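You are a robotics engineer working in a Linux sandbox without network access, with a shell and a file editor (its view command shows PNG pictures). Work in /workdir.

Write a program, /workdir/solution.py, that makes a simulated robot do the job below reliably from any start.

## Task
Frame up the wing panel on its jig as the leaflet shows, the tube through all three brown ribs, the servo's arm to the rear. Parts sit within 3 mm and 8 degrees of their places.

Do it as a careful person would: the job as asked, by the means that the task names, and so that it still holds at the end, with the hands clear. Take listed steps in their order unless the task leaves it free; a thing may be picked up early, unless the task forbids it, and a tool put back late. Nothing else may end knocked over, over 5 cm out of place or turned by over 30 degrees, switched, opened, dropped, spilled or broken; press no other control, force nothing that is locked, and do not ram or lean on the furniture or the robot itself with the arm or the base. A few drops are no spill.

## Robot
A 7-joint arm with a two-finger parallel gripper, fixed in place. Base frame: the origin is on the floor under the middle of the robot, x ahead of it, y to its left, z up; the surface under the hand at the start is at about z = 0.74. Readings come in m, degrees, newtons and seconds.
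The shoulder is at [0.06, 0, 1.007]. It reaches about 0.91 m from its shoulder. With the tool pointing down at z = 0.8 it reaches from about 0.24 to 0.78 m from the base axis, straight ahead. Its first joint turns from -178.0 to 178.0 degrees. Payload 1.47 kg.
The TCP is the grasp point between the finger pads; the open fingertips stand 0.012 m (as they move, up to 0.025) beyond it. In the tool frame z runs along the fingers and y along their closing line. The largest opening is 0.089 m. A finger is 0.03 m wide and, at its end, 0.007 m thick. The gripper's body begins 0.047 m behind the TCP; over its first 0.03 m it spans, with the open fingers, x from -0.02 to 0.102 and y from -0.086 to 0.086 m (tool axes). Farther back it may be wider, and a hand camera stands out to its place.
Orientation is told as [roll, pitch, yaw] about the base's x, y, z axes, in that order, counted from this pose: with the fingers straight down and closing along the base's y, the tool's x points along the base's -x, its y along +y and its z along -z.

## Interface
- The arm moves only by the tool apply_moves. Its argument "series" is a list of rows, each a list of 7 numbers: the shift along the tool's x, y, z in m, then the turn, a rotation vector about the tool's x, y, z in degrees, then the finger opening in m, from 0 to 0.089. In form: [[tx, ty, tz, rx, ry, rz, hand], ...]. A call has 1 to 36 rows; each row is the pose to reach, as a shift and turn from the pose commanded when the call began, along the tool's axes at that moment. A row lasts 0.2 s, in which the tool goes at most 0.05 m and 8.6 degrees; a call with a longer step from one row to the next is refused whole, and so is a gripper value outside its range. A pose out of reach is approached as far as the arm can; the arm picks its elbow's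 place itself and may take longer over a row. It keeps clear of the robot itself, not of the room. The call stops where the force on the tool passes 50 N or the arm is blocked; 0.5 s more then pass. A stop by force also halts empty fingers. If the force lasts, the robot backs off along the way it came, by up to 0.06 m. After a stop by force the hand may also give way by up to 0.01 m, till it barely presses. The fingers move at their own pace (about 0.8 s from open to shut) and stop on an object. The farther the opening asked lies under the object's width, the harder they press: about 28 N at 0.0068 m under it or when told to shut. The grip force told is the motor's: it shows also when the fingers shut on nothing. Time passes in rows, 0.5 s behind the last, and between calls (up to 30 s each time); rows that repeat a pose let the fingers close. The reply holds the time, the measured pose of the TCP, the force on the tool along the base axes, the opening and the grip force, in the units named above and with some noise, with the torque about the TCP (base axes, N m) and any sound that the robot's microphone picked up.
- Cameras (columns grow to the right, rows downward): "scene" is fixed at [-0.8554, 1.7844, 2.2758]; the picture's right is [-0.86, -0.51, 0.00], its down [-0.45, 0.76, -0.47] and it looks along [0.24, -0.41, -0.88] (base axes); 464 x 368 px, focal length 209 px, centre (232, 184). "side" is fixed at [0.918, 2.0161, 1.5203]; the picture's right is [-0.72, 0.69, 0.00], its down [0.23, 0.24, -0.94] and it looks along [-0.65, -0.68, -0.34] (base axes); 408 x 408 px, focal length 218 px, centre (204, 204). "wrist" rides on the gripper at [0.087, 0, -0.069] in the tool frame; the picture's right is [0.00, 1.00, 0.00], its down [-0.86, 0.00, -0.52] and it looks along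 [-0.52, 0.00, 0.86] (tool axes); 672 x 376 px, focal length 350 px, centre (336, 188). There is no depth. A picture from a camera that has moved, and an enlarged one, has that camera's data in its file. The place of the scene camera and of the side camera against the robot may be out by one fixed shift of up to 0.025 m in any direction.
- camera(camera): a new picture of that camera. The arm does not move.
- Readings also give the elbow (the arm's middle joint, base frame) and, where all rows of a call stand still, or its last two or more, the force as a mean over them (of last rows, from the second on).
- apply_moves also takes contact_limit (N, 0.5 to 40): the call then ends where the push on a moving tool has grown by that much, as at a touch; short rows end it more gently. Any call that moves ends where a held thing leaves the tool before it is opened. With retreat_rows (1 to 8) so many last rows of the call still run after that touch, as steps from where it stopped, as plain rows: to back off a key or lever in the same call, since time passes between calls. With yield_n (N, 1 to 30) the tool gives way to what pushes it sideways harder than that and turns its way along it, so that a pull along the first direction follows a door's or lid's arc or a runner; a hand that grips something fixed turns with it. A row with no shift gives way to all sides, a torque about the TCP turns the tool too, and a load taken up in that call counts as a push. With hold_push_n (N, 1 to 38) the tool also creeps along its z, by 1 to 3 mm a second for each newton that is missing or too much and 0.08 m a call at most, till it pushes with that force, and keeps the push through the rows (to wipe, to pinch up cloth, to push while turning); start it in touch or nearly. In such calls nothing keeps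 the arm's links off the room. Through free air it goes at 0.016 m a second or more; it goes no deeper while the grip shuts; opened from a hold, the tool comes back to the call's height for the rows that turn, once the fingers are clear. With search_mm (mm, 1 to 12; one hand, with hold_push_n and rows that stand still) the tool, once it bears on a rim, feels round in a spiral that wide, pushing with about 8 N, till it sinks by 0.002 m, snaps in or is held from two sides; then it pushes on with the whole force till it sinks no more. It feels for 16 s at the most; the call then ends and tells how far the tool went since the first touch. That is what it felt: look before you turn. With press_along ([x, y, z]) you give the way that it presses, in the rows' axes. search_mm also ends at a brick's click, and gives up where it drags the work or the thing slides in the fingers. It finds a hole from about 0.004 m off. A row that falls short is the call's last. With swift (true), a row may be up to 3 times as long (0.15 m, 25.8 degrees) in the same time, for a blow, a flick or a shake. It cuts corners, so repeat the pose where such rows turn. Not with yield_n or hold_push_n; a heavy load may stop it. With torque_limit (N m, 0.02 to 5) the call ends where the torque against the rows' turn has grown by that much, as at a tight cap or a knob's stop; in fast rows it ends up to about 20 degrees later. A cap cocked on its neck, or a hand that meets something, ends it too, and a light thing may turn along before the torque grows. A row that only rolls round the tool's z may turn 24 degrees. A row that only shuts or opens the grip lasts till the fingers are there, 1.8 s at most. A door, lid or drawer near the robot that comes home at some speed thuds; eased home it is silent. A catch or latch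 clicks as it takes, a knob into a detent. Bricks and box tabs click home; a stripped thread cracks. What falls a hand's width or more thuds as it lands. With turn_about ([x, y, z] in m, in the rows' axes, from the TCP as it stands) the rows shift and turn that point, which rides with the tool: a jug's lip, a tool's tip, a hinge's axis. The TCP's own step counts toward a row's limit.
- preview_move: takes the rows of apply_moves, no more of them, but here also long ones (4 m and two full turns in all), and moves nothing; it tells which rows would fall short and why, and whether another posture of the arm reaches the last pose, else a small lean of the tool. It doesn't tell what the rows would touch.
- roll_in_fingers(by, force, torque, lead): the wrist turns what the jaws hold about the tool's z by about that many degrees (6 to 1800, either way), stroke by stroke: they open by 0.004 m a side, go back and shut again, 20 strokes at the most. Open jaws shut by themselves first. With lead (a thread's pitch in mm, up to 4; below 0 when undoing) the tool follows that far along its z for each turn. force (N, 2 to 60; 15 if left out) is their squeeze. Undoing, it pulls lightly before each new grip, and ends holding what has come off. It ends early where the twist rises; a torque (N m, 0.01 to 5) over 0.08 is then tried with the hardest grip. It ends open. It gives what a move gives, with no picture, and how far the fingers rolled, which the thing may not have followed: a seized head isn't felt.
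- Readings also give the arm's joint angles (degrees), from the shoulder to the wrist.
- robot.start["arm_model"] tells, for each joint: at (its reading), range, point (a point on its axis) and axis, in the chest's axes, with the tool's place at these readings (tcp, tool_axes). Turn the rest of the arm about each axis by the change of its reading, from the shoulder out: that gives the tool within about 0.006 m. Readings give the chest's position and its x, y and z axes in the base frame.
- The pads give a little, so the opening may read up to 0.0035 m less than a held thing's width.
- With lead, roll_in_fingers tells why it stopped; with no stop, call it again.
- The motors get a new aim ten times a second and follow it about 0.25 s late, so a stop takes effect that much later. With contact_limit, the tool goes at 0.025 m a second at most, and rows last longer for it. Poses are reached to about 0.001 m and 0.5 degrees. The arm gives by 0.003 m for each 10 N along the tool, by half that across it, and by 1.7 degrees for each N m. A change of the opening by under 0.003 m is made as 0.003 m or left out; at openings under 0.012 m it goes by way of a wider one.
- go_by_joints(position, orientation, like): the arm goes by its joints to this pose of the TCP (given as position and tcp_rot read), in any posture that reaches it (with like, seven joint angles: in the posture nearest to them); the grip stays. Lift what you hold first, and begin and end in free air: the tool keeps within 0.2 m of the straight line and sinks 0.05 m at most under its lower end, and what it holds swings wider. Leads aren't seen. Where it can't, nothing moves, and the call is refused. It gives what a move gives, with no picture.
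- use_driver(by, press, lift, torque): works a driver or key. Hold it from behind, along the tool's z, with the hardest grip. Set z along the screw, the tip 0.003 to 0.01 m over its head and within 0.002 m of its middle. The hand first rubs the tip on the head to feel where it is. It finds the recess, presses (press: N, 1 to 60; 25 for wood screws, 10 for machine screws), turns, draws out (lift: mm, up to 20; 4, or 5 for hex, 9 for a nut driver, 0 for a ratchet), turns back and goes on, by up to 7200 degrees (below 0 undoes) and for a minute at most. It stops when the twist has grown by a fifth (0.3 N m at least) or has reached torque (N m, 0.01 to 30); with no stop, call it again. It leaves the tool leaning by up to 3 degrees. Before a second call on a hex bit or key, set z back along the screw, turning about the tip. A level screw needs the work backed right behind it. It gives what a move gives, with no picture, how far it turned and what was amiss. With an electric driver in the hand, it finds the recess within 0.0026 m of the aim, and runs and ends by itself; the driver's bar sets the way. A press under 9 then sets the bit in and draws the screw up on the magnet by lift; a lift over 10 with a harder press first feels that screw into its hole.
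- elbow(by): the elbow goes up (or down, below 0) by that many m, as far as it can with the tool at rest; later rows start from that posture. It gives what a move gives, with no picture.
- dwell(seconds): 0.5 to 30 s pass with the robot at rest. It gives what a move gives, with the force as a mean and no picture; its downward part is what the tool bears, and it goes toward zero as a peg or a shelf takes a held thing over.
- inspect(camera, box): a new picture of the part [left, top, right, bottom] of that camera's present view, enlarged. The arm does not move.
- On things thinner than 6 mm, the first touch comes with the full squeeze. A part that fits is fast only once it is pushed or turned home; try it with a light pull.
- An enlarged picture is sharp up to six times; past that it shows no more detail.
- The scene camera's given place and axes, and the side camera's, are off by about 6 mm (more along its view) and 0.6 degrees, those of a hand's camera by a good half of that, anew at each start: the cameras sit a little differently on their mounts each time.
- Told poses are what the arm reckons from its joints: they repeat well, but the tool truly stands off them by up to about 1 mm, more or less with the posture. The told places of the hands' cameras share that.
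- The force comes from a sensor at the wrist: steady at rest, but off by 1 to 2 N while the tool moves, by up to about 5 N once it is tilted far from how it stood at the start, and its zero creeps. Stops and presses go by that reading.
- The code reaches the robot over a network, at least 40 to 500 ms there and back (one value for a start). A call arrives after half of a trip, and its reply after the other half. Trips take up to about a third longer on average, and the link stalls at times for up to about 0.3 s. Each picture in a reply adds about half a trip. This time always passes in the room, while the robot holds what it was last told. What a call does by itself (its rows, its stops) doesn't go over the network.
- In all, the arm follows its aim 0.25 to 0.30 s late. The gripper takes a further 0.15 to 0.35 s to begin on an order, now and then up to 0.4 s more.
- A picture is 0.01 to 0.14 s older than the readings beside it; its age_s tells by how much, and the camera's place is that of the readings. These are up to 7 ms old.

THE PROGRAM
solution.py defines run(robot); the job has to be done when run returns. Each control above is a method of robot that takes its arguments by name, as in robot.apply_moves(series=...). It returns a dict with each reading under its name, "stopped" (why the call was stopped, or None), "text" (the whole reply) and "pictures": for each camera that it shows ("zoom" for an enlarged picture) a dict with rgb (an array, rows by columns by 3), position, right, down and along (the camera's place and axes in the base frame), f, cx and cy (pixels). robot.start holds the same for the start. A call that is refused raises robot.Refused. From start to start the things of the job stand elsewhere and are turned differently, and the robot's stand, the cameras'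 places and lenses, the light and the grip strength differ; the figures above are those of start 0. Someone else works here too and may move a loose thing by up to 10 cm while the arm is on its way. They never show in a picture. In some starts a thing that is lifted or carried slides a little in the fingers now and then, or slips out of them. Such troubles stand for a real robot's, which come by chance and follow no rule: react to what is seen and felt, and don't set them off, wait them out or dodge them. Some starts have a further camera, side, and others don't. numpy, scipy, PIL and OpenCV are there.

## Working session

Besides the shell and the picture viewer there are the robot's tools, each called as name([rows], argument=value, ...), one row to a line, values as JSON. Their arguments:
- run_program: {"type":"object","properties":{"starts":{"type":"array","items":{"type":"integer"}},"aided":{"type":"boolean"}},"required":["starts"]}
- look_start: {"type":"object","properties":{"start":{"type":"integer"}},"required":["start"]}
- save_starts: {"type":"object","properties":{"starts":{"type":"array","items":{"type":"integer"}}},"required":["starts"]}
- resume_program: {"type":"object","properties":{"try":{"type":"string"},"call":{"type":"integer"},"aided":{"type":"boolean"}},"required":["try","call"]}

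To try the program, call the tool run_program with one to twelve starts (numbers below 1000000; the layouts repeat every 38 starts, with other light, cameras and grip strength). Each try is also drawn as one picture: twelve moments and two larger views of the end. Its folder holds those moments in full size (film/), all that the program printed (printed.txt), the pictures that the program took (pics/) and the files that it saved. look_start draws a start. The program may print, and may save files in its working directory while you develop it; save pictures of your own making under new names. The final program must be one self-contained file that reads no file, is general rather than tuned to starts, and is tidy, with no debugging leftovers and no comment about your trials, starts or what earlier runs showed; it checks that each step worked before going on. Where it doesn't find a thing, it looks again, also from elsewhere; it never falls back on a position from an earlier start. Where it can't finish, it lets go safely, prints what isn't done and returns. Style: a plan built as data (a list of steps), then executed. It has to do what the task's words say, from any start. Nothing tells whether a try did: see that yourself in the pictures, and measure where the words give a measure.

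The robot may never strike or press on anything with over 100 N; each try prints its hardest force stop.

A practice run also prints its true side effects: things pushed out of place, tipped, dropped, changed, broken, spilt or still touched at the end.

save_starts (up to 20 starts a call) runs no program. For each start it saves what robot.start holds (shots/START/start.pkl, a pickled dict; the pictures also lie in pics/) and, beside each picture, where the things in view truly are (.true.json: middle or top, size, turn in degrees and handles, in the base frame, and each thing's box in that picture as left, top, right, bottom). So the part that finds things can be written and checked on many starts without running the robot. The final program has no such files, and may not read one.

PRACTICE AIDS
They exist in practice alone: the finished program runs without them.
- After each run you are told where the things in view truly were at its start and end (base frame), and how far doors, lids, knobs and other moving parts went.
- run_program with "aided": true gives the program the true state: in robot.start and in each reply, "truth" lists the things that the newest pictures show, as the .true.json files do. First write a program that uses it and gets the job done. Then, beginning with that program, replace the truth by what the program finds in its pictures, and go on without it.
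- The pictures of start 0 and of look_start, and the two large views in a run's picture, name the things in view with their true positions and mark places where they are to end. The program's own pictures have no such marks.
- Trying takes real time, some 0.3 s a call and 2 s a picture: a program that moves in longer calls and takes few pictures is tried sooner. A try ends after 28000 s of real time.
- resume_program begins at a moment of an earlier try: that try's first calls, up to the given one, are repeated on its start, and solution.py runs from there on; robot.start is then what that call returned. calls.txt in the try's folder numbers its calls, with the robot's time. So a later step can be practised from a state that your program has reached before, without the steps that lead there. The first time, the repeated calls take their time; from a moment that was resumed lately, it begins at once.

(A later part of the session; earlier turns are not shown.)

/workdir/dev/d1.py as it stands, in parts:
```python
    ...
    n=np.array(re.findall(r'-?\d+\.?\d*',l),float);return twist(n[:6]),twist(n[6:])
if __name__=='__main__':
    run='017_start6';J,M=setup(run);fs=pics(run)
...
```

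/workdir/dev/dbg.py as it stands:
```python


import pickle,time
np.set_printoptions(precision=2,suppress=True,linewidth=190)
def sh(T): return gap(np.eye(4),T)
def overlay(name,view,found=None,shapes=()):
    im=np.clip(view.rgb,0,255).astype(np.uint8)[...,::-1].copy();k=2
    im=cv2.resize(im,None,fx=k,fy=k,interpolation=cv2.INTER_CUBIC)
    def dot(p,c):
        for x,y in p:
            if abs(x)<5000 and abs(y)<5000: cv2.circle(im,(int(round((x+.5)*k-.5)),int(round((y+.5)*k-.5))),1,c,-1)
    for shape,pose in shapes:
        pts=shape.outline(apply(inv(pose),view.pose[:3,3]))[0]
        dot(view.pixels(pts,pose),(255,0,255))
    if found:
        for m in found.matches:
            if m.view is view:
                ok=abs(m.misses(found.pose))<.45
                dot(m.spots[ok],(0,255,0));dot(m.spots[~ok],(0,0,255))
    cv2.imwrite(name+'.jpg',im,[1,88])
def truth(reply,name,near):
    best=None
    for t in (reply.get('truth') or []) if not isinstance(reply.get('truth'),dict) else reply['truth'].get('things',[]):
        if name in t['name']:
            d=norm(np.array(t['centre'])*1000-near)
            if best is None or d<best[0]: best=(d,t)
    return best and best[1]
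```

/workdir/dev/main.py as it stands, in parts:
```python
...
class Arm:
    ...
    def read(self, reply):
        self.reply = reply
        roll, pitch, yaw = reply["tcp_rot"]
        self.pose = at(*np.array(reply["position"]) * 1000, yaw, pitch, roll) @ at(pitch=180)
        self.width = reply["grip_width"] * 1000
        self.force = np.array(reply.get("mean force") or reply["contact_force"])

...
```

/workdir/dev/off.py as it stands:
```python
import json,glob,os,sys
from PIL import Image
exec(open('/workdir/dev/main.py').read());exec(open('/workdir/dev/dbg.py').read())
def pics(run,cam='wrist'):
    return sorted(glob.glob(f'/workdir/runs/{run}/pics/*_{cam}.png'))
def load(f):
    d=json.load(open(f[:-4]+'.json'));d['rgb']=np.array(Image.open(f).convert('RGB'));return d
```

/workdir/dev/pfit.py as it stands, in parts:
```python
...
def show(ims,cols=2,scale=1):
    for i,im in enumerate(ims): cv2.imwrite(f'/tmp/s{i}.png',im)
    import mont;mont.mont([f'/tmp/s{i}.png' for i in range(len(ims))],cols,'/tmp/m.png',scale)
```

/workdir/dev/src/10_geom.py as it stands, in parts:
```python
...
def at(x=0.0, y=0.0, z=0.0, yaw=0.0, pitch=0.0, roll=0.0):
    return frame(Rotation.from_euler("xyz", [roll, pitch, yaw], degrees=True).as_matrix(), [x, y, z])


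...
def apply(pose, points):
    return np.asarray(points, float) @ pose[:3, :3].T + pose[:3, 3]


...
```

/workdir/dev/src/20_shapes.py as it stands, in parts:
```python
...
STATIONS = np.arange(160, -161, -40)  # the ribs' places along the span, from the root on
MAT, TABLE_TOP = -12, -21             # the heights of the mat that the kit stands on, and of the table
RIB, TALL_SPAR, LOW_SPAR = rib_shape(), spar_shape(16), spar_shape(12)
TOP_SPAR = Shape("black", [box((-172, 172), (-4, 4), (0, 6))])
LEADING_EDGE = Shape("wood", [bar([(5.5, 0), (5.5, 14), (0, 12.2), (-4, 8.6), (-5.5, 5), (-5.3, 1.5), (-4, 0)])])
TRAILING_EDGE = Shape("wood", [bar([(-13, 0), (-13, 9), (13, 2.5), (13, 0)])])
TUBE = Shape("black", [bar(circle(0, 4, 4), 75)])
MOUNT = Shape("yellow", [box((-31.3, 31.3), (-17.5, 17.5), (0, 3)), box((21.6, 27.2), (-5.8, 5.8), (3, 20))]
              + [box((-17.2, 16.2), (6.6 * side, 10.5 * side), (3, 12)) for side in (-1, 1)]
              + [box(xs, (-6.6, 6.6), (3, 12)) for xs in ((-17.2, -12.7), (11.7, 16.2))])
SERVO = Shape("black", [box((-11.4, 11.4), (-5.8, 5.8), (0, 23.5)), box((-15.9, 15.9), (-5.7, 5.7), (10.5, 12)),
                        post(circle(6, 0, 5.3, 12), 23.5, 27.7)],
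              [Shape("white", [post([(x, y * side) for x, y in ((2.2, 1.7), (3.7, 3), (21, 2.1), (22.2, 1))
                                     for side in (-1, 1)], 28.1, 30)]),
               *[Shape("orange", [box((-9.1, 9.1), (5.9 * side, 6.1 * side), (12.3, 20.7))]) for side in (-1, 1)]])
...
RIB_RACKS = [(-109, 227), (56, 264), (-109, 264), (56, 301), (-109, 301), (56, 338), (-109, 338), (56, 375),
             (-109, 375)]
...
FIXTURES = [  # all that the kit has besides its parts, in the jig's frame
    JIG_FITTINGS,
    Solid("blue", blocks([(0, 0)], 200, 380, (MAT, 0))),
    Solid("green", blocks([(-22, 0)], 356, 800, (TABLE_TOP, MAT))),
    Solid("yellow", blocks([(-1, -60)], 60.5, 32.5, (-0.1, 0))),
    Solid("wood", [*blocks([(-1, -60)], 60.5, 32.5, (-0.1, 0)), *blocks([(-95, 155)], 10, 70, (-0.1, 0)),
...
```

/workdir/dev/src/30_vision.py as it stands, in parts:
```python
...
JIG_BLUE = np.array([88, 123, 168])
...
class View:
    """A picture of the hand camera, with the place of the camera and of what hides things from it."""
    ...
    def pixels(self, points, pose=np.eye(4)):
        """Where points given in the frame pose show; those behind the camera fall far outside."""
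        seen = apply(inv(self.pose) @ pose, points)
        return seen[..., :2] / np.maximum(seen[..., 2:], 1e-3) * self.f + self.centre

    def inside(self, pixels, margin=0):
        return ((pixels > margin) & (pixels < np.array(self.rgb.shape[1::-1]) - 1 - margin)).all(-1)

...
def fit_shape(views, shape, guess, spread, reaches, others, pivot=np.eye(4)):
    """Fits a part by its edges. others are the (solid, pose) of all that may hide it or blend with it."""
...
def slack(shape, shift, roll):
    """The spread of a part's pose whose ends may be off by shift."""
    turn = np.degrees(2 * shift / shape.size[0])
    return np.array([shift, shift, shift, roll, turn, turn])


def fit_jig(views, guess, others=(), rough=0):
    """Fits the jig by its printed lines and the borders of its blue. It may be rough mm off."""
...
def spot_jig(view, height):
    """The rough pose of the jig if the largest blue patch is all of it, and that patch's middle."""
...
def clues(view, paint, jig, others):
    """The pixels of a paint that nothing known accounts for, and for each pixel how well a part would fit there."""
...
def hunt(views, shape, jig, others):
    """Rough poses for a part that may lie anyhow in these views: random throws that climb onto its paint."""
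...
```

```bash
cd /workdir/dev; cat > d2.py <<'E'
exec(open('off.py').read())
import time
HOME=[(TALL_SPAR,at(-20,-226,MAT)),(LOW_SPAR,at(-20,-260,MAT)),(TOP_SPAR,at(-20,-294,-2)),(LEADING_EDGE,at(-20,-328,-2)),(TRAILING_EDGE,at(-20,-374,-2)),(TUBE,at(-150,110,-4,-90))]+[(RIB,at(*r,MAT)) for r in RIB_RACKS]
def best(views,shape,J,others):
    t=time.time();ps=hunt(views,shape,J,others);t1=time.time()
    fs=[fit_shape(views,shape,p,slack(shape,4,12),(4,2,1,.7),others,at(*shape.middle)) for p in ps]
    fs.sort(key=lambda f:-f.worth)
    print('  t %.1f %.1f'%(t1-t,time.time()-t1))
    for f in fs[:4]:
        T=inv(J)@f.pose;print('   %.2f %d'%(f.share,f.count),apply(T,shape.middle),Rotation.from_matrix(T[:3,:3]).as_euler('xyz',degrees=True))
    return fs[0]
if __name__=='__main__':
  ims=[]
  for s in map(int,sys.argv[1:]):
    fs=pics(f'018_start{s}');v=View(load(fs[1]),np.ones(3),np.eye(4));J,_=spot_jig(v,764);f=fit_jig([v],J,rough=12);J=f.pose
    spots=v.pixels([(x,y-20,0) for x in (-50,10,45,70) for y in STATIONS[:-1]],J);c,r=spots[v.inside(spots)].astype(int).T
    bl=np.median(v.rgb[r,c],0)/JIG_BLUE
    views=[View(load(x),bl.mean()/bl,np.eye(4)) for x in fs[2:4]]
    others=[(x,J) for x in FIXTURES]+[(a,J@b) for a,b in HOME]
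    print(s,open(f'../runs/018_start{s}/printed.txt').read().replace('\n',' | '))
    for shp in (MOUNT,SERVO):
        f=best(views,shp,J,others)
    for v in views:
        im=np.uint8(v.rgb.clip(0,255))[...,::-1].copy()
        for p,c in (('black',(255,0,255)),('white',(0,0,255)),('yellow',(255,0,0)),('wood',(0,255,255))):
            m=clues(v,p,J,others)[0]>0;im[m]=im[m]//2+np.uint8(c)//2
        ims.append(im)
  from pfit import show
  show(ims,4,.6)
E
python3 d2.py 13 15 16 22 25 26 27 28 2>&1 | cut -c1-200
```

```text
13 servo mount [-202.   57.   -5.] 0.759 -170.0 0 | wing servo [-201. -191.    0.] 0.764 175.0 0 | servo mount [-202.   57.   -5.] 0.759 -170.0 0 | 
  t 1.1 1.2
   0.45 136 [-197.81   55.69   -2.51] [-2.55  1.59 99.77]
   0.44 127 [-197.93   55.69   -2.47] [  0.89  -2.08 -79.91]
   0.41 117 [-197.07   58.08    1.73] [ -3.71  12.47 102.93]
   0.38 107 [-197.28   60.16    2.31] [  3.96 -17.05 -75.48]
  t 1.4 1.6
   0.75 75 [-198.58 -189.86   -1.27] [  0.77   0.54 -95.65]
   0.69 66 [-198.9  -190.22   -2.55] [  1.65   1.19 -95.67]
   0.44 44 [-198.84 -191.04   -1.8 ] [  -0.68   24.   -103.66]
   0.47 36 [-198.65 -189.86   -2.32] [-1.2  -3.88 85.17]
15 servo mount [-190.  -23.   -5.] 0.759 -175.0 0 | wing servo [-186. -162.    0.] 0.764 6.0 0 | servo mount [-190.  -23.   -5.] 0.759 -175.0 0 | wing servo [-186. -162.    0.] 0.764 6.0 0 | 
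  t 1.0 0.8
   0.76 276 [-193.17  -20.53   -1.9 ] [  0.01   0.18 -85.06]
   0.76 276 [-193.18  -20.54   -1.92] [  0.01   0.21 -85.08]
   0.62 225 [-193.38  -20.03   -2.41] [ 0.15  2.18 95.66]
   0.62 166 [-193.88  -21.92   -4.66] [ 0.84 -7.68 92.49]
  t 0.8 1.6
   0.48 44 [-192.6  -162.47    2.4 ] [12.5  -0.93 95.64]
   0.47 44 [-190.39 -158.6     3.08] [  5.3  -12.42  93.74]
   0.46 42 [-192.48 -162.49    2.44] [13.33 -1.07 96.91]
   0.40 36 [-195.75 -157.04   -7.45] [159.7   -7.06 -85.06]
16 servo mount [-207.  -53.   -6.] 0.758 -69.0 18 | wing servo [-143. -139.    0.] 0.764 140.0 0 | servo mount [-207.  -53.   -6.] 0.758 -69.0 18 | wing servo [-143. -139.    0.] 0.764 140.0 0 | 
  t 1.1 1.2
   0.65 202 [-204.05  -55.33   -1.51] [-16.31  -9.6   67.56]
   0.65 200 [-204.18  -54.74   -2.77] [-17.08  -7.14  67.97]
   0.65 200 [-204.19  -54.74   -2.8 ] [-17.14  -7.11  68.03]
   0.56 186 [-204.05  -55.35   -1.54] [  16.8     9.55 -112.18]
  t 1.2 1.6
   0.76 65 [-140.16 -136.95    3.45] [ -0.78  -0.13 -84.36]
   0.60 57 [-139.84 -136.63    3.06] [ -0.03  21.19 -87.54]
   0.59 54 [-140.65 -137.09   -0.59] [ -0.09   7.96 -84.93]
   0.60 50 [-139.74 -137.32    5.45] [  1.19 -28.07  93.35]
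22 servo mount [-180.  -54.   -5.] 0.759 121.0 0 | wing servo [-197. -125.    0.] 0.764 92.0 0 | servo mount [-180.  -54.   -5.] 0.759 121.0 0 | wing servo [-197. -125.    0.] 0.764 92.0 0 | 
  t 1.1 1.2
   0.75 255 [-178.9   -51.31   -2.14] [  -0.02    0.39 -149.18]
   0.75 255 [-178.89  -51.31   -2.14] [  -0.03    0.39 -149.18]
   0.75 255 [-178.9   -51.31   -2.14] [  -0.02    0.39 -149.18]
   0.67 214 [-179.01  -51.37   -2.09] [ 0.03 -0.7  30.82]
  t 1.3 1.9
   0.72 139 [-192.31 -121.97    2.09] [   0.2     1.09 -177.84]
   0.72 139 [-192.3  -121.97    2.09] [   0.2     1.09 -177.84]
   0.72 139 [-192.3  -121.96    2.1 ] [   0.2     1.09 -177.83]
   0.57 90 [-192.39 -121.99    2.09] [ 0.1  -1.12  2.29]
25 servo mount [-195.  135.   -5.] 0.759 21.0 0 | wing servo [-143. -151.    0.] 0.764 -117.0 0 | servo mount [-195.  135.   -5.] 0.759 21.0 0 | 
  t 1.0 1.1
   0.82 195 [-196.84  134.4    -4.19] [ -0.17  -0.99 110.95]
   0.82 194 [-196.85  134.4    -4.21] [ -0.2   -0.98 110.95]
   0.72 150 [-196.58  134.1    -3.47] [  0.36   1.11 -69.17]
   0.64 143 [-196.47  133.98   -3.2 ] [  0.32   1.37 -69.23]
  t 1.3 1.5
   0.79 70 [-146.84 -152.33    1.99] [  0.39  -0.89 -27.44]
   0.77 67 [-146.79 -152.31    2.4 ] [  0.41  -1.01 -27.12]
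   0.44 38 [-144.22 -153.68    6.9 ] [ 15.55   3.84 160.77]
   0.35 29 [-147.56 -152.86   -2.62] [  0.9   -5.12 154.47]
26 servo mount [-168. -174.   -5.] 0.759 -82.0 0 | wing servo [-156.  -21.    0.] 0.764 -112.0 0 | wing servo [-156.  -21.    0.] 0.764 -112.0 0 | 
  t 0.8 0.5
   0.97 97 [-163.16 -172.67   -5.04] [-0.5   0.62  8.1 ]
   0.75 116 [-163.51 -172.44   -3.76] [   0.35    2.   -171.32]
   0.79 62 [-161.7  -172.27   -4.68] [  -0.42   -5.65 -172.6 ]
   0.67 74 [-163.96 -173.08   -6.37] [-1.1  -6.54  9.88]
  t 1.1 1.9
   0.68 125 [-154.43  -18.83    1.19] [  0.12  -0.95 -22.  ]
   0.68 124 [-154.42  -18.83    1.19] [  0.11  -0.82 -22.01]
   0.66 121 [-154.42  -18.83    1.18] [  0.11  -0.67 -22.08]
   0.52 100 [-154.43  -18.89    1.1 ] [ -0.39   1.26 157.68]
27 servo mount [-161.  -74.   -5.] 0.759 -5.0 0 | wing servo [-198. -157.    0.] 0.764 48.0 0 | servo mount [-161.  -74.   -5.] 0.759 -5.0 0 | 
  t 1.0 1.1
   0.66 158 [-164.39  -70.     -3.46] [ 0.26  0.1  85.35]
   0.61 139 [-164.27  -70.64   -2.49] [ 0.17 -2.49 84.99]
   0.57 138 [-164.27  -70.64   -2.53] [ -0.19   2.33 -95.  ]
   0.51 123 [-164.33  -70.2    -3.06] [ -0.27   0.72 -94.72]
  t 1.3 1.5
   0.82 74 [-198.63 -156.98   -1.21] [ -1.75   1.05 138.29]
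   0.53 43 [-199.51 -157.4    -3.98] [  1.6   -0.67 -41.67]
   0.45 37 [-202.59 -160.27   -6.  ] [ 14.26   0.13 142.87]
   0.38 38 [-201.71 -158.07   -6.51] [-133.11  -38.62  120.59]
28 servo mount [-172. -155.   -5.] 0.759 -153.0 0 | wing servo [-228.  143.  -18.] 0.746 -48.0 90 | servo mount [-172. -155.   -5.] 0.759 -153.0 0 | wing servo [-228.  143.  -18.] 0.746 -48.0 90 | 
  t 1.1 1.1
   0.87 161 [-169.96 -152.44   -3.9 ] [  0.23   0.29 117.52]
   0.86 160 [-169.96 -152.42   -3.88] [  0.22   0.35 117.57]
   0.75 142 [-169.46 -152.7    -2.82] [ -0.12   2.22 -63.08]
   0.56 105 [-170.42 -150.09   -1.13] [ -0.73  -1.19 117.41]
  t 1.5 1.6
   0.35 52 [-224.58  148.56  -13.97] [ 89.19  12.62 -84.  ]
   0.31 43 [-238.34  142.1   -12.42] [-23.61  16.83 -85.9 ]
   0.30 42 [-218.32  135.79   -3.99] [-52.66  67.21 156.75]
   0.27 38 [-227.16  149.36  -13.76] [ 86.39   3.37 -72.46]
```

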